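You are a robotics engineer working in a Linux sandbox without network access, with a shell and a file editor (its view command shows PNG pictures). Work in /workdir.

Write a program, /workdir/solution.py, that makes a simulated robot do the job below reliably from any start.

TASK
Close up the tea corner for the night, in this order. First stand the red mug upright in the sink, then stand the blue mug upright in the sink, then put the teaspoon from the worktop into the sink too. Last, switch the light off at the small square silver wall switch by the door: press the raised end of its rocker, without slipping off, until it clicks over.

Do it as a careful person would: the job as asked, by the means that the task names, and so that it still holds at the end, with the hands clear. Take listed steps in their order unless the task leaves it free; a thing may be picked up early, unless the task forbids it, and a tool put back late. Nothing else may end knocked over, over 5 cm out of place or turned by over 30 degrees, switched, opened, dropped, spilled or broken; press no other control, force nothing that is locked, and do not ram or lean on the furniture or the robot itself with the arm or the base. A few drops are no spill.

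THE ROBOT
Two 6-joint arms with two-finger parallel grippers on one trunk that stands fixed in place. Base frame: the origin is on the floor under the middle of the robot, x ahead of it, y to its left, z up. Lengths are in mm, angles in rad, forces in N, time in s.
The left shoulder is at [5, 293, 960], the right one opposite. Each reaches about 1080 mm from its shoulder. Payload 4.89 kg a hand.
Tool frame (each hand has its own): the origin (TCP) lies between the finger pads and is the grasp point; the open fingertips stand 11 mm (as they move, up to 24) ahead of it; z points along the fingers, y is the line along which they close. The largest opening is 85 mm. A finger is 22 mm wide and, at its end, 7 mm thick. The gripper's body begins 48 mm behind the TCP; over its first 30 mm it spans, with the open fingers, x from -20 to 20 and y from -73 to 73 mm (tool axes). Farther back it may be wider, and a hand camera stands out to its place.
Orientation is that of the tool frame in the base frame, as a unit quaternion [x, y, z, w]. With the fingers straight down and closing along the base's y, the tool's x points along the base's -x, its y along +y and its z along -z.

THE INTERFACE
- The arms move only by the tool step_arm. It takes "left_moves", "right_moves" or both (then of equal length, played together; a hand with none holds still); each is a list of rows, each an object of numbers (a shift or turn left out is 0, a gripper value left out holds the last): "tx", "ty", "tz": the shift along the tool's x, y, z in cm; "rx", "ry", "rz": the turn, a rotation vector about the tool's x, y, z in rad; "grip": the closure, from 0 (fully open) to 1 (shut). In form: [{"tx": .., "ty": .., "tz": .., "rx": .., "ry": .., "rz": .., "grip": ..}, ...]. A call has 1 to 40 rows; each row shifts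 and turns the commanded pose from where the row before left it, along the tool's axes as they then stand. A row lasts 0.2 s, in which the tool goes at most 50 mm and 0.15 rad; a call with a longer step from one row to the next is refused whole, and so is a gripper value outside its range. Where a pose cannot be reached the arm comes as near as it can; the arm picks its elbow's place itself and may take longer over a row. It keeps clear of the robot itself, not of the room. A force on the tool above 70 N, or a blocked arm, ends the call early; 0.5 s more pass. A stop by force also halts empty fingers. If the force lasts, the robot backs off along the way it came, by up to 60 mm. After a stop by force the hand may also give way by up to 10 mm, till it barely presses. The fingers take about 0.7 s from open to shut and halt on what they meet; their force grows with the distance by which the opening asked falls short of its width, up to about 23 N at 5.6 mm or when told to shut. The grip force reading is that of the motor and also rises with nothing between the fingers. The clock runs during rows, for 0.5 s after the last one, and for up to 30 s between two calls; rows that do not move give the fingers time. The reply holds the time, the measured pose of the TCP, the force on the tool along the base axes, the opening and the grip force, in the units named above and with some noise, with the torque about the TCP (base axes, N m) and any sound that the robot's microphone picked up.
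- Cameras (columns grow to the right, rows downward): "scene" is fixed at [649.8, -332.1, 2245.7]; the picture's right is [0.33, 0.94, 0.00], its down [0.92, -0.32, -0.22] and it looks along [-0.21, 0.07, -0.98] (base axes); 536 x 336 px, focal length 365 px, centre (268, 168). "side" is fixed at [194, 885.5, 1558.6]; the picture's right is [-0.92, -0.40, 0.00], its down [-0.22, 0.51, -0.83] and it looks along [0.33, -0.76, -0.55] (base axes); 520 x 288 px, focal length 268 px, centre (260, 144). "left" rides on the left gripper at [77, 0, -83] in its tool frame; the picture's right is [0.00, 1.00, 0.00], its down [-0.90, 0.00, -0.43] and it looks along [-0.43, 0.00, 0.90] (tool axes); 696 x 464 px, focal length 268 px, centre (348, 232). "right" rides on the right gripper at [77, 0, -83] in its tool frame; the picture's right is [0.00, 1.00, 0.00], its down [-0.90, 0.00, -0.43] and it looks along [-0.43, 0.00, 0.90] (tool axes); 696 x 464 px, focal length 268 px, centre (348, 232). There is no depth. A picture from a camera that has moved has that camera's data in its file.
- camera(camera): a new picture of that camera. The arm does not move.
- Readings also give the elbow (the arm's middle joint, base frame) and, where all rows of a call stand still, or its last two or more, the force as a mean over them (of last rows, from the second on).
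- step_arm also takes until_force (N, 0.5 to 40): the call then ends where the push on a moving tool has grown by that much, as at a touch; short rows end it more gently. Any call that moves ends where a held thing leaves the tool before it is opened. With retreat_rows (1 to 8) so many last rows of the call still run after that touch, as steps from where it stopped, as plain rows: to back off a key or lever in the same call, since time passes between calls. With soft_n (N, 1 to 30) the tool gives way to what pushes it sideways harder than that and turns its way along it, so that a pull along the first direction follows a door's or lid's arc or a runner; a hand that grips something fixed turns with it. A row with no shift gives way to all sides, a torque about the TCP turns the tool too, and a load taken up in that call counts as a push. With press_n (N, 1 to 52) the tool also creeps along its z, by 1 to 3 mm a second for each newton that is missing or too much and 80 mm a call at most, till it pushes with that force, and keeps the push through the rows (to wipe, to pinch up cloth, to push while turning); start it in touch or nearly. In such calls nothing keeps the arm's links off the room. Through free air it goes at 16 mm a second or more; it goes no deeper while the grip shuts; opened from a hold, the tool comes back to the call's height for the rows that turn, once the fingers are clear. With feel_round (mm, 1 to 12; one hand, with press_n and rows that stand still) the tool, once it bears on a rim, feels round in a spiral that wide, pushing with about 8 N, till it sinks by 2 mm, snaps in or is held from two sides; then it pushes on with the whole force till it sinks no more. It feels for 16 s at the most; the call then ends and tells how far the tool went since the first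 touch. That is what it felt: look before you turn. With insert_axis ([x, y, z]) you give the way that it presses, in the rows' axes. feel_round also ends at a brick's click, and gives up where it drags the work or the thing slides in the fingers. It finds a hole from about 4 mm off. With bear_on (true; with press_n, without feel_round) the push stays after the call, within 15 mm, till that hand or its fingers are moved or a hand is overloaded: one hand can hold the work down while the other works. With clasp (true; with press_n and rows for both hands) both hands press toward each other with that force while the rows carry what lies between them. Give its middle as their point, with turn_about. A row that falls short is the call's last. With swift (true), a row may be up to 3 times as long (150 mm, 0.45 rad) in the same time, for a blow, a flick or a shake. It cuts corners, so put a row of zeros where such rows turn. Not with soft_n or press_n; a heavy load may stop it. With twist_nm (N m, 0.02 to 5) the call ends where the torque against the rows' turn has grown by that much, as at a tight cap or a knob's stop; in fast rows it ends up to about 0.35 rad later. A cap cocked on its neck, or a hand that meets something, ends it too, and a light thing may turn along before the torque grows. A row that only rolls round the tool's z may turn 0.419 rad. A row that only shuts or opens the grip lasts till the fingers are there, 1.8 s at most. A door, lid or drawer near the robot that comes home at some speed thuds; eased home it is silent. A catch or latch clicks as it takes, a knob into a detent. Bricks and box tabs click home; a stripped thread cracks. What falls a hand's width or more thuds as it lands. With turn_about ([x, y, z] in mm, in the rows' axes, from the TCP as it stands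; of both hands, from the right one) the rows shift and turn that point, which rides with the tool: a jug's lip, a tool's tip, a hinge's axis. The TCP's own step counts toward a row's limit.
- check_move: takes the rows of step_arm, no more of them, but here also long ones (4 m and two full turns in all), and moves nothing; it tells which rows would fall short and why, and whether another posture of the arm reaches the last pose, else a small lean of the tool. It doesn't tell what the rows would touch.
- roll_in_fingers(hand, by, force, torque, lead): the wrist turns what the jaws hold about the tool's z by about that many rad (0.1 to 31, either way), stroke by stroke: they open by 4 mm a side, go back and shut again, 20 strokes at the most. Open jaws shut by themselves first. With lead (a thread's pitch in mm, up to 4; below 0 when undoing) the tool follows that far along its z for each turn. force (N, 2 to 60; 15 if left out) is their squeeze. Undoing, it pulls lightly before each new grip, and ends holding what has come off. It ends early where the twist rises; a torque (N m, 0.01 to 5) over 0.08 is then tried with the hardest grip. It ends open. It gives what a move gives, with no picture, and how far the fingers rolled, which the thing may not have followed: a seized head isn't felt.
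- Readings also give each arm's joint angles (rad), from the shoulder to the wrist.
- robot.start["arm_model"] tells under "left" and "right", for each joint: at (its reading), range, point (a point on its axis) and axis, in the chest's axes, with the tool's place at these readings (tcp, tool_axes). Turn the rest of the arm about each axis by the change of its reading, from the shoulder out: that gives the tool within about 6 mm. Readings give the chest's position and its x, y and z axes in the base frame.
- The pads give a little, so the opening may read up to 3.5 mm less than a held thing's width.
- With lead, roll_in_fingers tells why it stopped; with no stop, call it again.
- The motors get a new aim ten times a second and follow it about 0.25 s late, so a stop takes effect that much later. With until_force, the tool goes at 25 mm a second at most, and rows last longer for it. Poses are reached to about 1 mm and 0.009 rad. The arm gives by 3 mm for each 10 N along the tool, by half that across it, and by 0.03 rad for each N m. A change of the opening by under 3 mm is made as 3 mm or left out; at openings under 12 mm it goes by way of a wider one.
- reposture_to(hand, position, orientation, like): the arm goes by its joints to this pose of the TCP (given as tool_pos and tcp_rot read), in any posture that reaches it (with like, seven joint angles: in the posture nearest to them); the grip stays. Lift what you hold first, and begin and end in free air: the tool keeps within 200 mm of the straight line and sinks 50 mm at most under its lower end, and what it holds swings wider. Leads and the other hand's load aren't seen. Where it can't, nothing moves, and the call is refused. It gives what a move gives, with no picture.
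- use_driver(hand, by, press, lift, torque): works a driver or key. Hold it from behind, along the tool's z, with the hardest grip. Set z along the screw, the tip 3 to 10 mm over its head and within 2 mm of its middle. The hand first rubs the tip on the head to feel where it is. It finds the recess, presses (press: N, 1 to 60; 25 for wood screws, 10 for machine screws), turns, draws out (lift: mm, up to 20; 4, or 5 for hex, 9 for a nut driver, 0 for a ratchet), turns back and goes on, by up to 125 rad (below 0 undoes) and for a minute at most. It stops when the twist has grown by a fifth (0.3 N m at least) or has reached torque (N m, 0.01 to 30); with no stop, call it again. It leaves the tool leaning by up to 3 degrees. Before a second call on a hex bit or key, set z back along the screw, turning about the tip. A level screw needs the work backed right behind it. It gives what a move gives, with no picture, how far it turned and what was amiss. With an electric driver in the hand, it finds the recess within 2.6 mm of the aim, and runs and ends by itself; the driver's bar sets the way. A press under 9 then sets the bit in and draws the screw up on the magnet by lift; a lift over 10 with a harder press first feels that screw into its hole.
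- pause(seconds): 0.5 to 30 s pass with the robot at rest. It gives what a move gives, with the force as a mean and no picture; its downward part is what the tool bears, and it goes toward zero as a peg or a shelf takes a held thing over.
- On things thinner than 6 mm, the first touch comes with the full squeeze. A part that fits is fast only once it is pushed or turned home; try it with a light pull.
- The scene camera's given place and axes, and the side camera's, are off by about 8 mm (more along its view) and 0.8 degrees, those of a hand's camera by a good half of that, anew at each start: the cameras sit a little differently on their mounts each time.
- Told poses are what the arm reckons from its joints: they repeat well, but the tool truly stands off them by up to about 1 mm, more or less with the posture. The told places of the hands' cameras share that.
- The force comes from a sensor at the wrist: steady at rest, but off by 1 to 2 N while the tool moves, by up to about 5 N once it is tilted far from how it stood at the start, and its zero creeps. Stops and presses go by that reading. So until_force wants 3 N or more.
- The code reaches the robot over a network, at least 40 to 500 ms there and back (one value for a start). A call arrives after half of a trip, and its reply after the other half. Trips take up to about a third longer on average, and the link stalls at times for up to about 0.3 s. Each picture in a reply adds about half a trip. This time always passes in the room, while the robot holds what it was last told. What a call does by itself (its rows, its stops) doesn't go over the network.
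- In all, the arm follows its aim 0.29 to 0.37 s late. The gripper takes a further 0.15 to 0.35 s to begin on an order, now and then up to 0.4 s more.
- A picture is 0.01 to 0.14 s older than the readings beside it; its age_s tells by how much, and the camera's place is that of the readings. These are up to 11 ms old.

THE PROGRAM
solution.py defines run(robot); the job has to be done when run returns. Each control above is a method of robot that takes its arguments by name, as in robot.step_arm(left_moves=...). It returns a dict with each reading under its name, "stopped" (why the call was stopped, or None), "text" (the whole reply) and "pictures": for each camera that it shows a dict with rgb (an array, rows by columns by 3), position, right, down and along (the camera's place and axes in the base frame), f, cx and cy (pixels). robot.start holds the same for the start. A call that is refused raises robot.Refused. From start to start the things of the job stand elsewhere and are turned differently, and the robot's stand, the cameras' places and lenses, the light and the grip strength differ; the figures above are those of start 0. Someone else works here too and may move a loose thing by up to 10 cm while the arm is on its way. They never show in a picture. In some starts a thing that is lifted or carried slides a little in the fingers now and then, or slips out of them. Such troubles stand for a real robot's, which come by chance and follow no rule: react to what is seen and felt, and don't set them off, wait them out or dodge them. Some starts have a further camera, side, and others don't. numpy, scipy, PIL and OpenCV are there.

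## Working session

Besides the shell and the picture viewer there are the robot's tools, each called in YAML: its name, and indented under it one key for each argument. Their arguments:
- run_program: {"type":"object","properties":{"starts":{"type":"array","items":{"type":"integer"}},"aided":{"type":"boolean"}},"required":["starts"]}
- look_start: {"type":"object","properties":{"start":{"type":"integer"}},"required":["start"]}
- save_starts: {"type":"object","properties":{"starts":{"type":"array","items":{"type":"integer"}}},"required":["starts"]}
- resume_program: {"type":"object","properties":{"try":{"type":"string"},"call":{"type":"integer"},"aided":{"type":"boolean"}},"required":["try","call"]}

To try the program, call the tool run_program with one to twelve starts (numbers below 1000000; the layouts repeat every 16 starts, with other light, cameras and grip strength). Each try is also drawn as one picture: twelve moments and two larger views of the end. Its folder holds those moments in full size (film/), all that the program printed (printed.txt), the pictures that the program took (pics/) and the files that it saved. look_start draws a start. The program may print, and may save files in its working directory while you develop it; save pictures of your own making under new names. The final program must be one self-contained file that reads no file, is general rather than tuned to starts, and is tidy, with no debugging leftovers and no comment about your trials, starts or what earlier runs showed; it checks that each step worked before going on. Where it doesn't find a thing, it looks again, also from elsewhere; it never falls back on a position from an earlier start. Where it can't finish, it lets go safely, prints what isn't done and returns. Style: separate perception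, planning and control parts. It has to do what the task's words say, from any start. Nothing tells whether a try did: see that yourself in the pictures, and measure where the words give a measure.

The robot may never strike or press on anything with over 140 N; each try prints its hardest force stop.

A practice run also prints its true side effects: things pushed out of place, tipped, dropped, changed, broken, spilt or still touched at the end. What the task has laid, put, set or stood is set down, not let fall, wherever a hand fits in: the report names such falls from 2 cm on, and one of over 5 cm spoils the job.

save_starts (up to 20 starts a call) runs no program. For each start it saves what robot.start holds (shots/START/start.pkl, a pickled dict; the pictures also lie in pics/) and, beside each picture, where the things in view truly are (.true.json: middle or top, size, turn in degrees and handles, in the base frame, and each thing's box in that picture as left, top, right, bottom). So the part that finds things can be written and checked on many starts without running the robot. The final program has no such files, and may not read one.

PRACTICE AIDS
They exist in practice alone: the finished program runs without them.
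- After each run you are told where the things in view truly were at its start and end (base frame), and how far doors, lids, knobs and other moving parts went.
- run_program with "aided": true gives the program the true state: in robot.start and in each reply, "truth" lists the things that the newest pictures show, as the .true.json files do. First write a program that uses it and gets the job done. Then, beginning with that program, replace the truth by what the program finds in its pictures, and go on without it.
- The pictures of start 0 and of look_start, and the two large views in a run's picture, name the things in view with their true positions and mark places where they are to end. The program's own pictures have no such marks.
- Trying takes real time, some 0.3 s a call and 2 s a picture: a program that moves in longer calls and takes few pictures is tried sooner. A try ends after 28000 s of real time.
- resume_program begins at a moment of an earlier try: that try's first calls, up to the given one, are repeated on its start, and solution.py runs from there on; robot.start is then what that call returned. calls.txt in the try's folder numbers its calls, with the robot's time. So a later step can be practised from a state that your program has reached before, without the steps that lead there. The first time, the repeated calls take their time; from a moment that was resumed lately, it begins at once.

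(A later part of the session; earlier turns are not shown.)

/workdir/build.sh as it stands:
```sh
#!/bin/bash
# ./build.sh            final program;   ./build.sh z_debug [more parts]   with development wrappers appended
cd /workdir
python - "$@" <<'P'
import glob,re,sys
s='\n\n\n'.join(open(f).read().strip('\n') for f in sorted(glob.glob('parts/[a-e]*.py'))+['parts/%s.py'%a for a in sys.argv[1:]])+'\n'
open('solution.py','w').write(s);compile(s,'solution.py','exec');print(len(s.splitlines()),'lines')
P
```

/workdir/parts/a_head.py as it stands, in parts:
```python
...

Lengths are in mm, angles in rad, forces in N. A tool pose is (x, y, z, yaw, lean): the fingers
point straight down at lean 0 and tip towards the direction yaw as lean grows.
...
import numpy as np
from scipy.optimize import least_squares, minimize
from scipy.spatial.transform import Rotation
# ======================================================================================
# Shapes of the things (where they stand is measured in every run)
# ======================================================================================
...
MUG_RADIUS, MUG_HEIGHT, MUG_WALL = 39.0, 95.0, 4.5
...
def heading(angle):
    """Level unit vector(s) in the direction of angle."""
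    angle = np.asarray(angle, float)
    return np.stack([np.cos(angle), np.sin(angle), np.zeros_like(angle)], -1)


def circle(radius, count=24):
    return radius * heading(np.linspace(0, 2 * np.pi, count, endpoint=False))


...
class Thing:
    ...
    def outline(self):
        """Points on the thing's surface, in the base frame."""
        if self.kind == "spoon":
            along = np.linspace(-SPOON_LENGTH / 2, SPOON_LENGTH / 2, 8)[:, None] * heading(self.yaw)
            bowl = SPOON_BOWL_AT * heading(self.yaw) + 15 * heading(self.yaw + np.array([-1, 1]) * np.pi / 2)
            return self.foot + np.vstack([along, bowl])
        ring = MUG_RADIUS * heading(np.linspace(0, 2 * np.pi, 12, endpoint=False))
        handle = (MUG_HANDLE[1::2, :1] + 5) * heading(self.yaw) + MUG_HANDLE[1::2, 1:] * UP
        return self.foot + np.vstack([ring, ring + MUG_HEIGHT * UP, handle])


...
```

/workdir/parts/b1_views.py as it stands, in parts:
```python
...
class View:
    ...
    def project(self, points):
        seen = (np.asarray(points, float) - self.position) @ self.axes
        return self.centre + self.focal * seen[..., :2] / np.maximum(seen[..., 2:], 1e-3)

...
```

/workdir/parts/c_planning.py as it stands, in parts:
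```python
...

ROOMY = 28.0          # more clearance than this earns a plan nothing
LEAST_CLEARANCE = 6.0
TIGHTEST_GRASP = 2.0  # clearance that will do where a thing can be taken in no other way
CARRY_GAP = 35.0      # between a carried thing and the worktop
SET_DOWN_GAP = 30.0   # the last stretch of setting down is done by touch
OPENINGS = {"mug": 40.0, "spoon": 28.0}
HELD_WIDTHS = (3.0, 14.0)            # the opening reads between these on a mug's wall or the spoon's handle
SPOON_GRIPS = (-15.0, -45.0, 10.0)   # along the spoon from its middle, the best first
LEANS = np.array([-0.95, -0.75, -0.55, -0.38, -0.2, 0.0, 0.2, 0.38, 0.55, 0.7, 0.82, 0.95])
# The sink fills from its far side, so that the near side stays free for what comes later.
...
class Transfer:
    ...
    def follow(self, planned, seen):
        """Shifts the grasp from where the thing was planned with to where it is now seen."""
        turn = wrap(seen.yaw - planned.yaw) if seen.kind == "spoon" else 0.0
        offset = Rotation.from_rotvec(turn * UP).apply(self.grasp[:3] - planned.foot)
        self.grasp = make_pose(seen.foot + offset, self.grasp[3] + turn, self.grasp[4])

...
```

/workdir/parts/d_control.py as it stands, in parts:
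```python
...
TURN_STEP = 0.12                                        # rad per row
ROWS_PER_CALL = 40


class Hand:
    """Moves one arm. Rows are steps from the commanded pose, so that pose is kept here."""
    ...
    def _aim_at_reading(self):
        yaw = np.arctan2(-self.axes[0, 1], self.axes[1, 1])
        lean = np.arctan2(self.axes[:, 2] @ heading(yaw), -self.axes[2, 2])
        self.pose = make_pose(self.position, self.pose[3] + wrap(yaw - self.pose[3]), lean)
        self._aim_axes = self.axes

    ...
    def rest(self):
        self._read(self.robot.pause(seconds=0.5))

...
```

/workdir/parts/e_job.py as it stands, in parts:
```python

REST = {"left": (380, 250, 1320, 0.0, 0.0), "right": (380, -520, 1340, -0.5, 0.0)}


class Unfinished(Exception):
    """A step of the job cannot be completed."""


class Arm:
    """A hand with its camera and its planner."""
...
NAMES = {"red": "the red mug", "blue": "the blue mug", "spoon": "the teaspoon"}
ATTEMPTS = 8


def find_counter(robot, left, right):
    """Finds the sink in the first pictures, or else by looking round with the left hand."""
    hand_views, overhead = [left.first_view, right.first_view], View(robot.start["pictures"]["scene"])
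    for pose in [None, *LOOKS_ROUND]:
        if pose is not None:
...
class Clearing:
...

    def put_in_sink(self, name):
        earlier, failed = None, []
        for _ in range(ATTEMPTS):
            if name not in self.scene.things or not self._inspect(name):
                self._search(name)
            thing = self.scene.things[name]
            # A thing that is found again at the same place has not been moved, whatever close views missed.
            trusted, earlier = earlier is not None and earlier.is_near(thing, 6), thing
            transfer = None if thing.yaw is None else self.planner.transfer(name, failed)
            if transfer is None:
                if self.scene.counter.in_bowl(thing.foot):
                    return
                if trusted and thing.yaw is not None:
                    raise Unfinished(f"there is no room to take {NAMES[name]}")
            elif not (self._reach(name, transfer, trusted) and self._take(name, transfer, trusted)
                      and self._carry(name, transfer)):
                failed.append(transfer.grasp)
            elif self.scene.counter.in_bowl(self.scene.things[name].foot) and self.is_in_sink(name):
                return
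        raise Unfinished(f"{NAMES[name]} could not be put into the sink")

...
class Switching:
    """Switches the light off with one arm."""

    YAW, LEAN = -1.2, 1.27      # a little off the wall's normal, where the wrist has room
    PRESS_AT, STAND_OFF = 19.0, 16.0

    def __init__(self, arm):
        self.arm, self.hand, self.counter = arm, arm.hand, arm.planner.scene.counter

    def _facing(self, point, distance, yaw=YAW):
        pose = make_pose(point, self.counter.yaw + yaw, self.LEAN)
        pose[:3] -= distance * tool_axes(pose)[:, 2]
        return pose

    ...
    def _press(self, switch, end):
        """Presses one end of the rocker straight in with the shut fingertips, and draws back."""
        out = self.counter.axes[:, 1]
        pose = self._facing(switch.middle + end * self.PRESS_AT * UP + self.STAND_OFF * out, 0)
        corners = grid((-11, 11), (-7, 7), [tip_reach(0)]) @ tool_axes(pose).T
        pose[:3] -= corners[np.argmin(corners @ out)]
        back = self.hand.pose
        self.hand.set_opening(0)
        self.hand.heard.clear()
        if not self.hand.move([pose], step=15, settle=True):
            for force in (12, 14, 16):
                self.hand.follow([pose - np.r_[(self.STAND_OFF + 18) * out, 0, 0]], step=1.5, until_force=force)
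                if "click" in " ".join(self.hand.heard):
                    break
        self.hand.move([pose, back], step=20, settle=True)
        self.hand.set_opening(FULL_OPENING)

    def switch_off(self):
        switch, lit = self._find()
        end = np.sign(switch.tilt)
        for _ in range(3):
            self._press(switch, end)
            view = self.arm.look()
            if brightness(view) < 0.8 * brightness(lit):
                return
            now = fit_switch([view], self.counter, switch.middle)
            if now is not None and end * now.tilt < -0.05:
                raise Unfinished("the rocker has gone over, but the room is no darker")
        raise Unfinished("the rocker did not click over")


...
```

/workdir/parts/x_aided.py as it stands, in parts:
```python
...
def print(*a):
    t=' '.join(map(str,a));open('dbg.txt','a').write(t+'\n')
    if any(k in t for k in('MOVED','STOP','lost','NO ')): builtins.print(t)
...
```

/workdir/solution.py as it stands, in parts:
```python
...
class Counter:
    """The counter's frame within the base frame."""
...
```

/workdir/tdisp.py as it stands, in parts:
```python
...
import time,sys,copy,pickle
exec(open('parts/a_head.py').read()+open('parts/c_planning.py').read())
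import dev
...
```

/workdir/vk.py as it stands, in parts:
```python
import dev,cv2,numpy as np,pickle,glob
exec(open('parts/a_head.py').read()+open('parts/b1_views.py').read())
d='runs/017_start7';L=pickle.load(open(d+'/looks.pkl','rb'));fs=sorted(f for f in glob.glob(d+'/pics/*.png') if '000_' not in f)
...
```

```bash
cd /workdir && cat > parts/z_probe.py <<'E'
def run(robot):
    h = Hand(robot, "right"); h.pose[3] = -1.2; h._aim_at_reading()
    goal = h.pose - np.r_[0, 34, 0, 0, 0]
    print(h.position, h.force)
    for f in (3, 3, 3, 12, 14):
        s = h.follow([goal], step=1.5, until_force=f); a = (h.position.copy(), h.force.copy()); h.rest()
        print(f, bool(s), a, h.position, h.force, h.heard)
E
./build.sh z_probe
```

```text
1512 lines
```

resume_program:
  try: "018_start60"
  call: 88

```text
start 60: the program ran to its end; ended at 204 s after 10 calls; force stops 0; side effects: door switch rocker1 is still touched; picture: runs/019_start60/film.png
truly, at the start (base frame, mm): mug middle [542.0, 128.0, 957.0], turned -55.0 degrees; sink bowl inside top [811.0, -205.0, 740.0], turned -90.0 degrees; mug middle [885.0, 173.0, 957.0], turned 164.0 degrees; teaspoon middle [646.0, 464.0, 917.0], turned 156.0 degrees; door light switch rocker middle [610.0, -936.0, 1243.0], turned to 7.0 degrees (shut -7.0, open 7.0)
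truly, at the end (base frame, mm): mug middle [709.0, -294.0, 787.0], turned -139.0 degrees; sink bowl inside top [811.0, -205.0, 740.0], turned -90.0 degrees; mug middle [751.0, -169.0, 787.0], turned 54.0 degrees; teaspoon middle [762.0, -81.0, 747.0], turned -140.0 degrees; door light switch rocker middle [610.0, -936.0, 1243.0], turned to -7.0 degrees (shut -7.0, open 7.0)
truly, parts that move: door light switch rocker turns from -7 (shut) to 7 (open) degrees: 7 at the start, -7 to 7 on the way, -7 at the end; kettle lid turns from 0 (shut) to 82 (open) degrees: -0 at the start, -0 to -0 on the way, -0 at the end; kettle switch turns from 0 (shut) to 14 (open) degrees: 0 at the start, 0 to 0 on the way, 0 at the end; tap spout turns from 0 (shut) to 60 (open) degrees: 0 at the start, 0 to 0 on the way, 0 at the end; tap lever turns from 0 (shut) to 40 (open) degrees: 0 at the start, 0 to 0 on the way, 0 at the end; top tea counter drawer slides from 0 (shut) to 475 (open) mm: 0 at the start, 0 to 0 on the way, 0 at the end; left tea counter sink cupboard door turns from 0 (shut) to 94 (open) degrees: 0 at the start, 0 to 0 on the way, 0 at the end; second tea counter drawer slides from 0 (shut) to 475 (open) mm: 0 at the start, 0 to 0 on the way, 0 at the end
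[ 607.1 -890.3 1257.9] [ 0.4  1.4 -0.5]
3 True (array([ 607.3, -906.1, 1258.2]), array([ 1.5,  2.9, -1.8])) [ 607.4 -906.  1258.2] [ 1.2  3.4 -2.4] []
3 True (array([ 607.5, -908.3, 1258.3]), array([ 1.4,  1.4, -1.5])) [ 607.3 -907.8 1257.8] [ 1.9  1.2 -1.1] ['click']
3 True (array([ 607.3, -910. , 1257.9]), array([ 1.8,  2.3, -1.2])) [ 607.3 -910.  1257.9] [ 1.5  2.1 -1.3] ['click']
12 True (array([ 607.3, -910.3, 1257.9]), array([ 1. ,  3.2, -1.3])) [ 607.3 -910.3 1257.9] [ 1.3  3.3 -1.6] ['click']
14 True (array([ 607.2, -910.4, 1257.9]), array([ 2. ,  3.8, -1.1])) [ 607.3 -910.6 1257.8] [ 1.2  4.9 -1.9] ['click']
```

```bash
cd /workdir && cat > parts/z_probe.py <<'E'
def run(robot):
    h = Hand(robot, "right"); h.pose[3] = -1.2; h._aim_at_reading()
    goal = h.pose - np.r_[0, 34, 0, 0, 0]
    print(h.position, h.force)
    for f in (12, 14, 16, 25):
        s = h.follow([goal], step=1.5, until_force=f); a = (h.position.copy(), h.force.copy()); h.rest()
        print(f, s, a, h.position, h.force, h.heard)
    h.follow([goal + np.r_[0, 34, 0, 0, 0]])
E
./build.sh z_probe
```

```text
1513 lines
```

resume_program:
  try: "018_start60"
  call: 88

```text
start 60: the program ran to its end; ended at 205 s after 9 calls; force stops 0; side effects: none; picture: runs/020_start60/film.png
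truly, at the start (base frame, mm): mug middle [542.0, 128.0, 957.0], turned -55.0 degrees; sink bowl inside top [811.0, -205.0, 740.0], turned -90.0 degrees; mug middle [885.0, 173.0, 957.0], turned 164.0 degrees; teaspoon middle [646.0, 464.0, 917.0], turned 156.0 degrees; door light switch rocker middle [610.0, -936.0, 1243.0], turned to 7.0 degrees (shut -7.0, open 7.0)
truly, at the end (base frame, mm): mug middle [709.0, -294.0, 787.0], turned -139.0 degrees; sink bowl inside top [811.0, -205.0, 740.0], turned -90.0 degrees; mug middle [751.0, -169.0, 787.0], turned 54.0 degrees; teaspoon middle [762.0, -81.0, 747.0], turned -140.0 degrees; door light switch rocker middle [610.0, -936.0, 1243.0], turned to -7.0 degrees (shut -7.0, open 7.0)
truly, parts that move: door light switch rocker turns from -7 (shut) to 7 (open) degrees: 7 at the start, -7 to 7 on the way, -7 at the end
[ 607.1 -890.3 1257.9] [ 0.4  1.4 -0.5]
12 stopped in row 19 (right hand): the force on the tool changed by as much as was asked; the commanded pose now lies on the row's line, as far along as the tool got (array([ 607.1, -910.4, 1258.2]), array([ 2.6,  4.4, -0.4])) [ 607.1 -910.3 1258.2] [ 2.3  3.8 -1.2] ['click']
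14 stopped in row 6 (right hand): the force on the tool changed by as much as was asked; the commanded pose now lies on the row's line, as far along as the tool got (array([ 607.1, -910.7, 1258.2]), array([ 0.3,  5.4, -1.8])) [ 607.2 -910.7 1258.4] [ 1.7  5.5 -0.9] ['click']
16 stopped in row 7 (right hand): the force on the tool changed by as much as was asked; the commanded pose now lies on the row's line, as far along as the tool got (array([ 607.2, -910.7, 1258.3]), array([0.8, 5.2, 0. ])) [ 607.2 -910.7 1258.3] [1.7 5.1 0. ] ['click']
25 stopped in row 9 (right hand): the force on the tool changed by as much as was asked; the commanded pose now lies on the row's line, as far along as the tool got (array([ 607.2, -910.9, 1258.1]), array([2.6, 6. , 0. ])) [ 607.2 -910.8 1258.2] [ 1.6  5.5 -1.9] ['click']
```

```bash
cd /workdir && python - <<'E'
p='parts/e_job.py';s=open(p).read()
s=s.replace('''    PRESS_AT, STAND_OFF = 19.0, 16.0
''','''    PRESS_AT, STAND_OFF, STROKE = 19.0, 16.0, 38.0
    FORCES = (12, 24, 40)       # tried in turn until the click is heard
''')
s=s.replace('''            for force in (12, 14, 16):
                self.hand.follow([pose - np.r_[(self.STAND_OFF + 18) * out, 0, 0]], step=1.5, until_force=force)''','''            for force in self.FORCES:
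                self.hand.follow([pose - np.r_[self.STROKE * out, 0, 0]], step=1.5, until_force=force)''')
open(p,'w').write(s)
E
./build.sh
python - <<'E'
import ast,re,collections
s=open('/workdir/solution.py').read();t=ast.parse(s)
w=collections.Counter(re.findall(r'[A-Za-z_]\w*',s))
defs=[n.name for n in ast.walk(t) if isinstance(n,(ast.FunctionDef,ast.ClassDef))]+[x.id for n in ast.walk(t) if isinstance(n,ast.Assign) for y in n.targets for x in ast.walk(y) if isinstance(x,ast.Name)]+[x.attr for n in ast.walk(t) if isinstance(n,ast.Assign) for y in n.targets for x in ast.walk(y) if isinstance(x,ast.Attribute)]+[a.asname or a.name for n in ast.walk(t) if isinstance(n,(ast.Import,ast.ImportFrom)) for a in n.names]+[a.arg for n in ast.walk(t) if isinstance(n,ast.arguments) for a in n.args]
print('used once:',sorted({d for d in defs if w[d]<2}))
for i,l in enumerate(s.splitlines(),1):
    if len(l)>120: print(i,len(l),l)
print([l for l in s.splitlines() if re.search(r'open\(|print\(|start \d|trial|debug|truth',l)])
E
python -m pyflakes solution.py 2>&1 | head
```

```text
1504 lines
used once: ['ix_', 'minimize']
265 125         return np.concatenate([np.sum((view.project(model(guess + scaled * spread)[:, 0]) - pixels) * normals, 1)[found == 1]
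['        print("Both mugs stand in the sink, the teaspoon lies in it, and the light is off.")', '        print(f"Stopped: {reason}. Not done: {\'; \'.join(to_do)}.")']
python3.13: No module named pyflakes
```

```bash
cd /workdir && python - <<'E'
def sub(p,a,b):
    p='parts/'+p;s=open(p).read();assert s.count(a)==1,(p,a);open(p,'w').write(s.replace(a,b))
sub('a_head.py','import least_squares, minimize','import least_squares')
sub('a_head.py','''Lengths are in mm, angles''','''The left hand finds the things with its camera, pinches each mug at the rim and the spoon at its
handle, and sets them down in the sink by touch. The right hand finds the switch and presses the
rocker's raised end. Every step is checked by sight, by the fingers' opening or by sound.

Lengths are in mm, angles''')
sub('a_head.py','''# Shapes of the things (where they stand is measured in every run)''','''# Shapes of the things (the places of the counter, kettle, mugs, spoon and switch are measured)''')
sub('b1_views.py','''        return np.concatenate([np.sum((view.project(model(guess + scaled * spread)[:, 0]) - pixels) * normals, 1)[found == 1]
                               for (view, _, model, _), (pixels, normals, found) in zip(channels, traces)])
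''','''        values = guess + scaled * spread
        return np.concatenate([np.sum((view.project(model(values)[:, 0]) - pixels) * normals, 1)[found == 1]
                               for (view, _, model, _), (pixels, normals, found) in zip(channels, traces)])
''')
sub('c_planning.py','''ROOMY = 28.0          # more clearance than this earns a plan nothing
LEAST_CLEARANCE = 6.0
TIGHTEST_GRASP = 2.0  # clearance that will do where a thing can be taken in no other way
CARRY_GAP = 35.0      # between a carried thing and the worktop
SET_DOWN_GAP = 30.0   # the last stretch of setting down is done by touch
OPENINGS = {"mug": 40.0, "spoon": 28.0}
HELD_WIDTHS = (3.0, 14.0)            # the opening reads between these on a mug's wall or the spoon's handle
SPOON_GRIPS = (-15.0, -45.0, 10.0)   # along the spoon from its middle, the best first
''','''ROOMY = 28.0                         # more clearance than this earns a plan nothing
LEAST_CLEARANCE = 6.0
TIGHTEST_GRASP = 2.0                 # clearance that will do where a thing can be taken in no other way
CARRY_GAP = 35.0                     # between a carried thing and the worktop
SET_DOWN_GAP = 30.0                  # the last stretch of setting down is done by touch
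HELD_WIDTHS = (3.0, 14.0)            # the opening reads between these on a mug's wall or the spoon's handle
SPOON_GRIPS = (-15.0, -45.0, 10.0)   # along the spoon from its middle, the best first
OPENINGS = {"mug": 40.0, "spoon": 28.0}
''')
sub('e_job.py','''REST = {"left": (380, 250, 1320, 0.0, 0.0), "right": (380, -520, 1340, -0.5, 0.0)}


class Unfinished(Exception):
    """A step of the job cannot be completed."""


''','')
sub('d_control.py','''ROWS_PER_CALL = 40
''','''ROWS_PER_CALL = 40
REST = {"left": (380, 250, 1320, 0.0, 0.0), "right": (380, -520, 1340, -0.5, 0.0)}
''')
sub('e_job.py','''ATTEMPTS = 8

''','''ATTEMPTS = 8


class Unfinished(Exception):
    """A step of the job cannot be completed."""

''')
sub('e_job.py','''    def put_in_sink(self, name):
''','''    def put_in_sink(self, name):
        """Takes the thing and sets it down until it is seen in the sink; looks afresh after any mishap."""
''')
sub('e_job.py','''    def switch_off(self):
''','''    def switch_off(self):
        """Presses the raised end until the room is seen to be darker."""
''')
sub('e_job.py','''def run(robot):
''','''def run(robot):
    """Does the job in its order, or prints what is left of it; ends with both hands clear."""
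''')
sub('a_head.py','''        ring = MUG_RADIUS * heading(np.linspace(0, 2 * np.pi, 12, endpoint=False))
''','''        ring = circle(MUG_RADIUS, 12)
''')
E
./build.sh; grep -n "^# [A-Z]" solution.py | head -30; sed -n '/^class Arm:/,/^# ====/p' solution.py
```

```text
1510 lines
19:# Shapes of the things (the places of the counter, kettle, mugs, spoon and switch are measured)
27:# Base, body, spout, handle and switch: how far out, turn from the handle, radius, height.
33:# The counter's frame: origin at worktop height over the middle of the bowl, x towards the wall.
48:# Geometry
171:# Perception: pictures and edge fitting
354:# Perception: the counter and the things on it
646:# Perception: the light switch
707:# Planning
719:# The sink fills from its far side, so that the near side stays free for what comes later.
1083:# Control
1207:# The job
1210:# Places to look at (counter frame), each with the distance, yaw and lean to look from.
1216:# Poses (base frame) high up and near the robot, for looking round.
1218:# Poses (counter frame) that face the wall with the door.
class Arm:
    """A hand with its camera and its planner."""

    def __init__(self, robot, side):
        self.hand = Hand(robot, side)
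        self.camera = HandCamera(robot.start, side)
        self.model = ArmModel(robot.start, side)
        self.first_view = self.camera.view(robot.start["pictures"][side], self.hand.opening)
        self.planner = None

    def look(self):
        return self.camera.view(self.hand.picture(), self.hand.opening)

    def go(self, goal, load=None, skip=None, **options):
        """Takes a clear route to goal; returns why that failed, or None."""
        spheres = hand_spheres(max(self.hand.opening, options.get("opening", 0)), load)
        way = None if goal is None else self.planner.route(self.hand.pose, goal, spheres, skip)
        return "no clear route" if way is None else self.hand.move(list(way), **options)

    def look_from(self, pose, opening=FULL_OPENING):
        """A view from pose, or None if the hand doesn't get there."""
        return None if self.go(pose, opening=opening, settle=True) else self.look()

    def is_holding(self):
        self.hand.rest()
        return HELD_WIDTHS[0] < self.hand.opening < HELD_WIDTHS[1]

    def withdraw(self):
        """Sets down whatever the hand still holds, and goes to rest."""
        if self.is_holding():
            self.hand.follow([raised(self.hand.pose, -2 * BOWL_DEPTH)], step=TOUCH_STEP, until_force=4)
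            self.hand.set_opening(OPENINGS["spoon"])
            self.hand.move([raised(self.hand.pose, 60)], step=CARRY_STEP)
        if self.planner is not None:
            self.go(np.array(REST[self.hand.side]), opening=FULL_OPENING)


# ======================================================================================
```

```bash
cd /workdir && cp solution.py keep_v3_final.py && md5sum solution.py
```

```text
a603445b7b9c381c4dddde9b055ebbcd  solution.py
```

run_program:
  starts: [66,67,68,69,70,71,72,73,74,75,76,77]

```text
start 66: the program ran to its end; ended at 187 s after 92 calls; force stops 0; side effects: none; picture: runs/021_start66/film.png
truly, at the start (base frame, mm): mug middle [479.0, 129.0, 957.0], turned 34.0 degrees; sink bowl inside top [711.0, -205.0, 740.0], turned -90.0 degrees; mug middle [726.0, 143.0, 957.0], turned 112.0 degrees; teaspoon middle [490.0, 355.0, 917.0], turned -18.0 degrees; door light switch rocker middle [510.0, -936.0, 1243.0], turned to 7.0 degrees (shut -7.0, open 7.0)
truly, at the end (base frame, mm): mug middle [641.0, -306.0, 787.0], turned -19.0 degrees; sink bowl inside top [711.0, -205.0, 740.0], turned -90.0 degrees; mug middle [614.0, -167.0, 787.0], turned 132.0 degrees; teaspoon middle [723.0, -78.0, 747.0], turned 0.0 degrees; door light switch rocker middle [510.0, -936.0, 1243.0], turned to -7.0 degrees (shut -7.0, open 7.0)
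truly, parts that move: door light switch rocker turns from -7 (shut) to 7 (open) degrees: 7 at the start, -7 to 7 on the way, -7 at the end; kettle lid turns from 0 (shut) to 82 (open) degrees: -0 at the start, -0 to -0 on the way, -0 at the end; kettle switch turns from 0 (shut) to 14 (open) degrees: 0 at the start, 0 to 0 on the way, 0 at the end; tap spout turns from 0 (shut) to 60 (open) degrees: 0 at the start, 0 to 0 on the way, 0 at the end; tap lever turns from 0 (shut) to 40 (open) degrees: 0 at the start, 0 to 0 on the way, 0 at the end; top tea counter drawer slides from 0 (shut) to 475 (open) mm: 0 at the start, 0 to 0 on the way, 0 at the end; second tea counter drawer slides from 0 (shut) to 475 (open) mm: 0 at the start, 0 to 0 on the way, 0 at the end; left tea counter sink cupboard door turns from 0 (shut) to 94 (open) degrees: 0 at the start, 0 to 0 on the way, 0 at the end
Both mugs stand in the sink, the teaspoon lies in it, and the light is off.

start 67: the program ran to its end; ended at 169 s after 96 calls; force stops 0; side effects: none; picture: runs/021_start67/film.png
truly, at the start (base frame, mm): mug middle [546.0, 135.0, 957.0], turned -126.0 degrees; sink bowl inside top [711.0, -205.0, 740.0], turned -90.0 degrees; mug middle [720.0, 169.0, 957.0], turned 62.0 degrees; teaspoon middle [420.0, 243.0, 917.0], turned -96.0 degrees; door light switch rocker middle [510.0, -936.0, 1243.0], turned to 7.0 degrees (shut -7.0, open 7.0)
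truly, at the end (base frame, mm): mug middle [634.0, -316.0, 787.0], turned -129.0 degrees; sink bowl inside top [711.0, -205.0, 740.0], turned -90.0 degrees; mug middle [642.0, -186.0, 787.0], turned -19.0 degrees; teaspoon middle [721.0, -81.0, 747.0], turned -19.0 degrees; door light switch rocker middle [510.0, -936.0, 1243.0], turned to -7.0 degrees (shut -7.0, open 7.0)
truly, parts that move: door light switch rocker turns from -7 (shut) to 7 (open) degrees: 7 at the start, -7 to 7 on the way, -7 at the end; kettle lid turns from 0 (shut) to 82 (open) degrees: -0 at the start, -0 to -0 on the way, -0 at the end; kettle switch turns from 0 (shut) to 14 (open) degrees: 0 at the start, 0 to 0 on the way, 0 at the end; tap spout turns from 0 (shut) to 60 (open) degrees: 0 at the start, 0 to 0 on the way, 0 at the end; tap lever turns from 0 (shut) to 40 (open) degrees: 0 at the start, 0 to 0 on the way, 0 at the end; top tea counter drawer slides from 0 (shut) to 475 (open) mm: 0 at the start, 0 to 0 on the way, 0 at the end; second tea counter drawer slides from 0 (shut) to 475 (open) mm: 0 at the start, 0 to 0 on the way, 0 at the end; left tea counter sink cupboard door turns from 0 (shut) to 94 (open) degrees: 0 at the start, 0 to 0 on the way, 0 at the end
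Both mugs stand in the sink, the teaspoon lies in it, and the light is off.

start 68: the program ran to its end; ended at 171 s after 95 calls; force stops 0; side effects: none; picture: runs/021_start68/film.png
truly, at the start (base frame, mm): mug middle [517.0, 363.0, 957.0], turned 164.0 degrees; sink bowl inside top [761.0, -205.0, 740.0], turned -90.0 degrees; mug middle [879.0, 123.0, 957.0], turned 103.0 degrees; teaspoon middle [498.0, 89.0, 917.0], turned 68.0 degrees; door light switch rocker middle [560.0, -936.0, 1243.0], turned to 7.0 degrees (shut -7.0, open 7.0)
truly, at the end (base frame, mm): mug middle [669.0, -304.0, 787.0], turned 95.0 degrees; sink bowl inside top [761.0, -205.0, 740.0], turned -90.0 degrees; mug middle [688.0, -189.0, 787.0], turned -23.0 degrees; teaspoon middle [755.0, -85.0, 747.0], turned 160.0 degrees; door light switch rocker middle [560.0, -936.0, 1243.0], turned to -7.0 degrees (shut -7.0, open 7.0)
truly, parts that move: door light switch rocker turns from -7 (shut) to 7 (open) degrees: 7 at the start, -7 to 7 on the way, -7 at the end; kettle lid turns from 0 (shut) to 82 (open) degrees: -0 at the start, -0 to -0 on the way, -0 at the end; kettle switch turns from 0 (shut) to 14 (open) degrees: 0 at the start, 0 to 0 on the way, 0 at the end; tap spout turns from 0 (shut) to 60 (open) degrees: 0 at the start, 0 to 0 on the way, 0 at the end; tap lever turns from 0 (shut) to 40 (open) degrees: 0 at the start, 0 to 0 on the way, 0 at the end; top tea counter drawer slides from 0 (shut) to 475 (open) mm: 0 at the start, 0 to 0 on the way, 0 at the end; second tea counter drawer slides from 0 (shut) to 475 (open) mm: 0 at the start, 0 to 0 on the way, 0 at the end; right tea counter sink cupboard door turns from 0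 (shut) to 94 (open) degrees: 0 at the start, 0 to 0 on the way, 0 at the end
Both mugs stand in the sink, the teaspoon lies in it, and the light is off.

start 69: the program ran to its end; ended at 165 s after 92 calls; force stops 0; side effects: none; picture: runs/021_start69/film.png
truly, at the start (base frame, mm): mug middle [547.0, 215.0, 957.0], turned 76.0 degrees; sink bowl inside top [811.0, -155.0, 740.0], turned -90.0 degrees; mug middle [942.0, 176.0, 957.0], turned 73.0 degrees; teaspoon middle [549.0, 388.0, 917.0], turned 156.0 degrees; door light switch rocker middle [610.0, -886.0, 1243.0], turned to 7.0 degrees (shut -7.0, open 7.0)
truly, at the end (base frame, mm): mug middle [738.0, -260.0, 787.0], turned -21.0 degrees; sink bowl inside top [811.0, -155.0, 740.0], turned -90.0 degrees; mug middle [738.0, -138.0, 787.0], turned -21.0 degrees; teaspoon middle [795.0, -29.0, 747.0], turned 160.0 degrees; door light switch rocker middle [610.0, -886.0, 1243.0], turned to -7.0 degrees (shut -7.0, open 7.0)
truly, parts that move: door light switch rocker turns from -7 (shut) to 7 (open) degrees: 7 at the start, -7 to 7 on the way, -7 at the end; kettle lid turns from 0 (shut) to 82 (open) degrees: -0 at the start, -0 to -0 on the way, -0 at the end; kettle switch turns from 0 (shut) to 14 (open) degrees: 0 at the start, 0 to 0 on the way, 0 at the end; tap spout turns from 0 (shut) to 60 (open) degrees: 0 at the start, 0 to 0 on the way, 0 at the end; tap lever turns from 0 (shut) to 40 (open) degrees: 0 at the start, 0 to 0 on the way, 0 at the end; top tea counter drawer slides from 0 (shut) to 475 (open) mm: 0 at the start, 0 to 0 on the way, 0 at the end; right tea counter sink cupboard door turns from 0 (shut) to 94 (open) degrees: 0 at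 the start, 0 to 0 on the way, 0 at the end; second tea counter drawer slides from 0 (shut) to 475 (open) mm: 0 at the start, 0 to 0 on the way, 0 at the end
Both mugs stand in the sink, the teaspoon lies in it, and the light is off.

start 70: the program ran to its end; ended at 183 s after 97 calls; force stops 0; side effects: none; picture: runs/021_start70/film.png
truly, at the start (base frame, mm): mug middle [540.0, 177.0, 957.0], turned 169.0 degrees; sink bowl inside top [761.0, -205.0, 740.0], turned -90.0 degrees; mug middle [714.0, 174.0, 957.0], turned -175.0 degrees; teaspoon middle [553.0, 473.0, 917.0], turned -19.0 degrees; door light switch rocker middle [560.0, -936.0, 1243.0], turned to 7.0 degrees (shut -7.0, open 7.0)
truly, at the end (base frame, mm): mug middle [676.0, -285.0, 787.0], turned -165.0 degrees; sink bowl inside top [761.0, -205.0, 740.0], turned -90.0 degrees; mug middle [660.0, -190.0, 787.0], turned -142.0 degrees; teaspoon middle [808.0, -79.0, 747.0], turned -20.0 degrees; door light switch rocker middle [560.0, -936.0, 1243.0], turned to -7.0 degrees (shut -7.0, open 7.0)
truly, parts that move: door light switch rocker turns from -7 (shut) to 7 (open) degrees: 7 at the start, -7 to 7 on the way, -7 at the end; kettle lid turns from 0 (shut) to 82 (open) degrees: -0 at the start, -0 to -0 on the way, -0 at the end; kettle switch turns from 0 (shut) to 14 (open) degrees: 0 at the start, 0 to 0 on the way, 0 at the end; tap spout turns from 0 (shut) to 60 (open) degrees: 0 at the start, 0 to 0 on the way, 0 at the end; tap lever turns from 0 (shut) to 40 (open) degrees: 0 at the start, 0 to 0 on the way, 0 at the end; top tea counter drawer slides from 0 (shut) to 475 (open) mm: 0 at the start, 0 to 0 on the way, 0 at the end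; second tea counter drawer slides from 0 (shut) to 475 (open) mm: 0 at the start, 0 to 0 on the way, 0 at the end; left tea counter sink cupboard door turns from 0 (shut) to 94 (open) degrees: 0 at the start, 0 to 0 on the way, 0 at the end
Both mugs stand in the sink, the teaspoon lies in it, and the light is off.

start 71: the program ran to its end; ended at 176 s after 92 calls; force stops 0; side effects: none; picture: runs/021_start71/film.png
truly, at the start (base frame, mm): mug middle [627.0, 266.0, 957.0], turned -128.0 degrees; sink bowl inside top [811.0, -105.0, 740.0], turned -90.0 degrees; mug middle [811.0, 242.0, 957.0], turned -7.0 degrees; teaspoon middle [698.0, 420.0, 917.0], turned -100.0 degrees; door light switch rocker middle [610.0, -836.0, 1243.0], turned to 7.0 degrees (shut -7.0, open 7.0)
truly, at the end (base frame, mm): mug middle [730.0, -216.0, 787.0], turned -127.0 degrees; sink bowl inside top [811.0, -105.0, 740.0], turned -90.0 degrees; mug middle [712.0, -94.0, 787.0], turned -125.0 degrees; teaspoon middle [801.0, 19.0, 747.0], turned 178.0 degrees; door light switch rocker middle [610.0, -836.0, 1243.0], turned to -7.0 degrees (shut -7.0, open 7.0)
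truly, parts that move: door light switch rocker turns from -7 (shut) to 7 (open) degrees: 7 at the start, -7 to 7 on the way, -7 at the end; kettle lid turns from 0 (shut) to 82 (open) degrees: -0 at the start, -0 to -0 on the way, -0 at the end; kettle switch turns from 0 (shut) to 14 (open) degrees: 0 at the start, 0 to 0 on the way, 0 at the end; tap spout turns from 0 (shut) to 60 (open) degrees: 0 at the start, 0 to 0 on the way, 0 at the end; tap lever turns from 0 (shut) to 40 (open) degrees: 0 at the start, 0 to 0 on the way, 0 at the end; top tea counter drawer slides from 0 (shut) to 475 (open) mm: 0 at the start, 0 to 0 on the way, 0 at the end; second tea counter drawer slides from 0 (shut) to 475 (open) mm: 0 at the start, 0 to 0 on the way, 0 at the end; third tea counter drawer slides from 0 (shut) to 475 (open) mm: 0 at the start, 0 to 0 on the way, 0 at the end
Both mugs stand in the sink, the teaspoon lies in it, and the light is off.

start 72: the program ran to its end; ended at 199 s after 101 calls; force stops 0; side effects: none; picture: runs/021_start72/film.png
truly, at the start (base frame, mm): mug middle [468.0, 278.0, 957.0], turned -56.0 degrees; sink bowl inside top [711.0, -105.0, 740.0], turned -90.0 degrees; mug middle [715.0, 236.0, 957.0], turned 96.0 degrees; teaspoon middle [507.0, 533.0, 917.0], turned 16.0 degrees; door light switch rocker middle [510.0, -836.0, 1243.0], turned to 7.0 degrees (shut -7.0, open 7.0)
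truly, at the end (base frame, mm): mug middle [612.0, -213.0, 787.0], turned -125.0 degrees; sink bowl inside top [711.0, -105.0, 740.0], turned -90.0 degrees; mug middle [612.0, -68.0, 787.0], turned 135.0 degrees; teaspoon middle [722.0, 20.0, 747.0], turned 2.0 degrees; door light switch rocker middle [510.0, -836.0, 1243.0], turned to -7.0 degrees (shut -7.0, open 7.0)
truly, parts that move: door light switch rocker turns from -7 (shut) to 7 (open) degrees: 7 at the start, -7 to 7 on the way, -7 at the end; kettle lid turns from 0 (shut) to 82 (open) degrees: -0 at the start, -0 to -0 on the way, -0 at the end; kettle switch turns from 0 (shut) to 14 (open) degrees: 0 at the start, 0 to 0 on the way, 0 at the end; tap spout turns from 0 (shut) to 60 (open) degrees: 0 at the start, 0 to 0 on the way, 0 at the end; tap lever turns from 0 (shut) to 40 (open) degrees: 0 at the start, 0 to 0 on the way, 0 at the end; top tea counter drawer slides from 0 (shut) to 475 (open) mm: 0 at the start, 0 to 0 on the way, 0 at the end; second tea counter drawer slides from 0 (shut) to 475 (open) mm: 0 at the start, 0 to 0 on the way, 0 at the end; right tea counter sink cupboard door turns from 0 (shut) to 94 (open) degrees: 0 at the start, 0 to 0 on the way, 0 at the end
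Both mugs stand in the sink, the teaspoon lies in it, and the light is off.

start 73: the program ran to its end; ended at 170 s after 96 calls; force stops 0; side effects: none; picture: runs/021_start73/film.png
truly, at the start (base frame, mm): mug middle [581.0, 230.0, 957.0], turned -98.0 degrees; sink bowl inside top [761.0, -155.0, 740.0], turned -90.0 degrees; mug middle [704.0, 162.0, 957.0], turned 0.0 degrees; teaspoon middle [483.0, 455.0, 917.0], turned -118.0 degrees; door light switch rocker middle [560.0, -886.0, 1243.0], turned to 7.0 degrees (shut -7.0, open 7.0)
truly, at the end (base frame, mm): mug middle [681.0, -265.0, 787.0], turned -128.0 degrees; sink bowl inside top [761.0, -155.0, 740.0], turned -90.0 degrees; mug middle [684.0, -145.0, 787.0], turned -52.0 degrees; teaspoon middle [752.0, -31.0, 747.0], turned 161.0 degrees; door light switch rocker middle [560.0, -886.0, 1243.0], turned to -7.0 degrees (shut -7.0, open 7.0)
truly, parts that move: door light switch rocker turns from -7 (shut) to 7 (open) degrees: 7 at the start, -7 to 7 on the way, -7 at the end; kettle lid turns from 0 (shut) to 82 (open) degrees: -0 at the start, -0 to -0 on the way, -0 at the end; kettle switch turns from 0 (shut) to 14 (open) degrees: 0 at the start, 0 to 0 on the way, 0 at the end; tap spout turns from 0 (shut) to 60 (open) degrees: 0 at the start, 0 to 0 on the way, 0 at the end; tap lever turns from 0 (shut) to 40 (open) degrees: 0 at the start, 0 to 0 on the way, 0 at the end; top tea counter drawer slides from 0 (shut) to 475 (open) mm: 0 at the start, 0 to 0 on the way, 0 at the end; second tea counter drawer slides from 0 (shut) to 475 (open) mm: 0 at the start, 0 to 0 on the way, 0 at the end; left tea counter sink cupboard door turns from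 0 (shut) to 94 (open) degrees: 0 at the start, 0 to 0 on the way, 0 at the end
Both mugs stand in the sink, the teaspoon lies in it, and the light is off.

start 74: the program ran to its end; ended at 187 s after 91 calls; force stops 0; side effects: none; picture: runs/021_start74/film.png
truly, at the start (base frame, mm): mug middle [672.0, 178.0, 957.0], turned -6.0 degrees; sink bowl inside top [811.0, -155.0, 740.0], turned -90.0 degrees; mug middle [931.0, 183.0, 957.0], turned -143.0 degrees; teaspoon middle [659.0, 290.0, 917.0], turned 1.0 degrees; door light switch rocker middle [610.0, -886.0, 1243.0], turned to 7.0 degrees (shut -7.0, open 7.0)
truly, at the end (base frame, mm): mug middle [712.0, -267.0, 787.0], turned -125.0 degrees; sink bowl inside top [811.0, -155.0, 740.0], turned -90.0 degrees; mug middle [731.0, -139.0, 787.0], turned 128.0 degrees; teaspoon middle [801.0, -32.0, 747.0], turned -1.0 degrees; door light switch rocker middle [610.0, -886.0, 1243.0], turned to -7.0 degrees (shut -7.0, open 7.0)
truly, parts that move: door light switch rocker turns from -7 (shut) to 7 (open) degrees: 7 at the start, -7 to 7 on the way, -7 at the end; kettle lid turns from 0 (shut) to 82 (open) degrees: -0 at the start, -0 to -0 on the way, -0 at the end; kettle switch turns from 0 (shut) to 14 (open) degrees: 0 at the start, 0 to 0 on the way, 0 at the end; tap spout turns from 0 (shut) to 60 (open) degrees: 0 at the start, 0 to 0 on the way, 0 at the end; tap lever turns from 0 (shut) to 40 (open) degrees: 0 at the start, 0 to 0 on the way, 0 at the end; top tea counter drawer slides from 0 (shut) to 475 (open) mm: 0 at the start, 0 to 0 on the way, 0 at the end; second tea counter drawer slides from 0 (shut) to 475 (open) mm: 0 at the start, 0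 to 0 on the way, 0 at the end; right tea counter sink cupboard door turns from 0 (shut) to 94 (open) degrees: 0 at the start, 0 to 0 on the way, 0 at the end
Both mugs stand in the sink, the teaspoon lies in it, and the light is off.

start 75: the program ran to its end; ended at 183 s after 94 calls; force stops 0; side effects: none; picture: runs/021_start75/film.png
truly, at the start (base frame, mm): mug middle [649.0, 154.0, 957.0], turned -179.0 degrees; sink bowl inside top [761.0, -155.0, 740.0], turned -90.0 degrees; mug middle [825.0, 171.0, 957.0], turned 76.0 degrees; teaspoon middle [524.0, 490.0, 917.0], turned 8.0 degrees; door light switch rocker middle [560.0, -886.0, 1243.0], turned to 7.0 degrees (shut -7.0, open 7.0)
truly, at the end (base frame, mm): mug middle [682.0, -265.0, 787.0], turned -128.0 degrees; sink bowl inside top [761.0, -155.0, 740.0], turned -90.0 degrees; mug middle [689.0, -139.0, 787.0], turned -26.0 degrees; teaspoon middle [767.0, -30.0, 747.0], turned 0.0 degrees; door light switch rocker middle [560.0, -886.0, 1243.0], turned to -7.0 degrees (shut -7.0, open 7.0)
truly, parts that move: door light switch rocker turns from -7 (shut) to 7 (open) degrees: 7 at the start, -7 to 7 on the way, -7 at the end; kettle lid turns from 0 (shut) to 82 (open) degrees: -0 at the start, -0 to -0 on the way, -0 at the end; kettle switch turns from 0 (shut) to 14 (open) degrees: 0 at the start, 0 to 0 on the way, 0 at the end; tap spout turns from 0 (shut) to 60 (open) degrees: 0 at the start, 0 to 0 on the way, 0 at the end; tap lever turns from 0 (shut) to 40 (open) degrees: 0 at the start, 0 to 0 on the way, 0 at the end; top tea counter drawer slides from 0 (shut) to 475 (open) mm: 0 at the start, 0 to 0 on the way, 0 at the end; second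 tea counter drawer slides from 0 (shut) to 475 (open) mm: 0 at the start, 0 to 0 on the way, 0 at the end; left tea counter sink cupboard door turns from 0 (shut) to 94 (open) degrees: 0 at the start, 0 to 0 on the way, 0 at the end
Both mugs stand in the sink, the teaspoon lies in it, and the light is off.

start 76: the program ran to its end; ended at 175 s after 91 calls; force stops 0; side effects: none; picture: runs/021_start76/film.png
truly, at the start (base frame, mm): mug middle [542.0, 128.0, 957.0], turned -55.0 degrees; sink bowl inside top [811.0, -205.0, 740.0], turned -90.0 degrees; mug middle [885.0, 173.0, 957.0], turned 164.0 degrees; teaspoon middle [646.0, 464.0, 917.0], turned 156.0 degrees; door light switch rocker middle [610.0, -936.0, 1243.0], turned to 7.0 degrees (shut -7.0, open 7.0)
truly, at the end (base frame, mm): mug middle [708.0, -295.0, 787.0], turned -139.0 degrees; sink bowl inside top [811.0, -205.0, 740.0], turned -90.0 degrees; mug middle [765.0, -118.0, 787.0], turned 169.0 degrees; teaspoon middle [700.0, -203.0, 747.0], turned -120.0 degrees; door light switch rocker middle [610.0, -936.0, 1243.0], turned to -7.0 degrees (shut -7.0, open 7.0)
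truly, parts that move: door light switch rocker turns from -7 (shut) to 7 (open) degrees: 7 at the start, -7 to 7 on the way, -7 at the end; kettle lid turns from 0 (shut) to 82 (open) degrees: -0 at the start, -0 to -0 on the way, -0 at the end; kettle switch turns from 0 (shut) to 14 (open) degrees: 0 at the start, 0 to 0 on the way, 0 at the end; tap spout turns from 0 (shut) to 60 (open) degrees: 0 at the start, 0 to 0 on the way, 0 at the end; tap lever turns from 0 (shut) to 40 (open) degrees: 0 at the start, 0 to 0 on the way, 0 at the end; top tea counter drawer slides from 0 (shut) to 475 (open) mm: 0 at the start, 0 to 0 on the way, 0 at the end; second tea counter drawer slides from 0 (shut) to 475 (open) mm: 0 at the start, 0 to 0 on the way, 0 at the end; left tea counter sink cupboard door turns from 0 (shut) to 94 (open) degrees: 0 at the start, 0 to 0 on the way, 0 at the end
Both mugs stand in the sink, the teaspoon lies in it, and the light is off.

start 77: the program ran to its end; ended at 195 s after 92 calls; force stops 0; side effects: none; picture: runs/021_start77/film.png
truly, at the start (base frame, mm): mug middle [533.0, 264.0, 957.0], turned 88.0 degrees; sink bowl inside top [761.0, -155.0, 740.0], turned -90.0 degrees; mug middle [759.0, 190.0, 957.0], turned 4.0 degrees; teaspoon middle [518.0, 395.0, 917.0], turned 173.0 degrees; door light switch rocker middle [560.0, -886.0, 1243.0], turned to 7.0 degrees (shut -7.0, open 7.0)
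truly, at the end (base frame, mm): mug middle [688.0, -258.0, 787.0], turned -20.0 degrees; sink bowl inside top [761.0, -155.0, 740.0], turned -90.0 degrees; mug middle [685.0, -143.0, 787.0], turned -45.0 degrees; teaspoon middle [750.0, -32.0, 747.0], turned 159.0 degrees; door light switch rocker middle [560.0, -886.0, 1243.0], turned to -7.0 degrees (shut -7.0, open 7.0)
truly, parts that move: door light switch rocker turns from -7 (shut) to 7 (open) degrees: 7 at the start, -7 to 7 on the way, -7 at the end; kettle lid turns from 0 (shut) to 82 (open) degrees: -0 at the start, -0 to -0 on the way, -0 at the end; kettle switch turns from 0 (shut) to 14 (open) degrees: 0 at the start, 0 to 0 on the way, 0 at the end; tap spout turns from 0 (shut) to 60 (open) degrees: 0 at the start, 0 to 0 on the way, 0 at the end; tap lever turns from 0 (shut) to 40 (open) degrees: 0 at the start, 0 to 0 on the way, 0 at the end; top tea counter drawer slides from 0 (shut) to 475 (open) mm: 0 at the start, 0 to 0 on the way, 0 at the end; second tea counter drawer slides from 0 (shut) to 475 (open) mm: 0 at the start, 0 to 0 on the way, 0 at the end; right tea counter sink cupboard door turns from 0 (shut) to 94 (open) degrees: 0 at the start, 0 to 0 on the way, 0 at the end
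Both mugs stand in the sink, the teaspoon lies in it, and the light is off.
```

```bash
cd /workdir && cat > sheet.py <<'E'
import sys,glob,cv2,numpy as np
fs=[f for f in sorted(glob.glob('runs/%s/pics/*.png'%sys.argv[1])) if '/000_' not in f and 'left' in f][eval('np.s_[%s]'%(sys.argv[2] if len(sys.argv)>2 else ':'))]
ims=[cv2.putText(cv2.resize(cv2.imread(f),(300,200),interpolation=cv2.INTER_AREA),f.split('/')[-1][:3],(3,14),0,.5,(0,255,255)) for f in fs]
ims+=[ims[0]*0]*(-len(ims)%5);cv2.imwrite('viz/sheet.png',np.vstack([np.hstack(ims[i:i+5]) for i in range(0,len(ims),5)]))
E
python sheet.py 021_start72; cp $(ls runs/021_start76/pics/*left.png | tail -1) viz/last76.png
```

```text
(no output)
```

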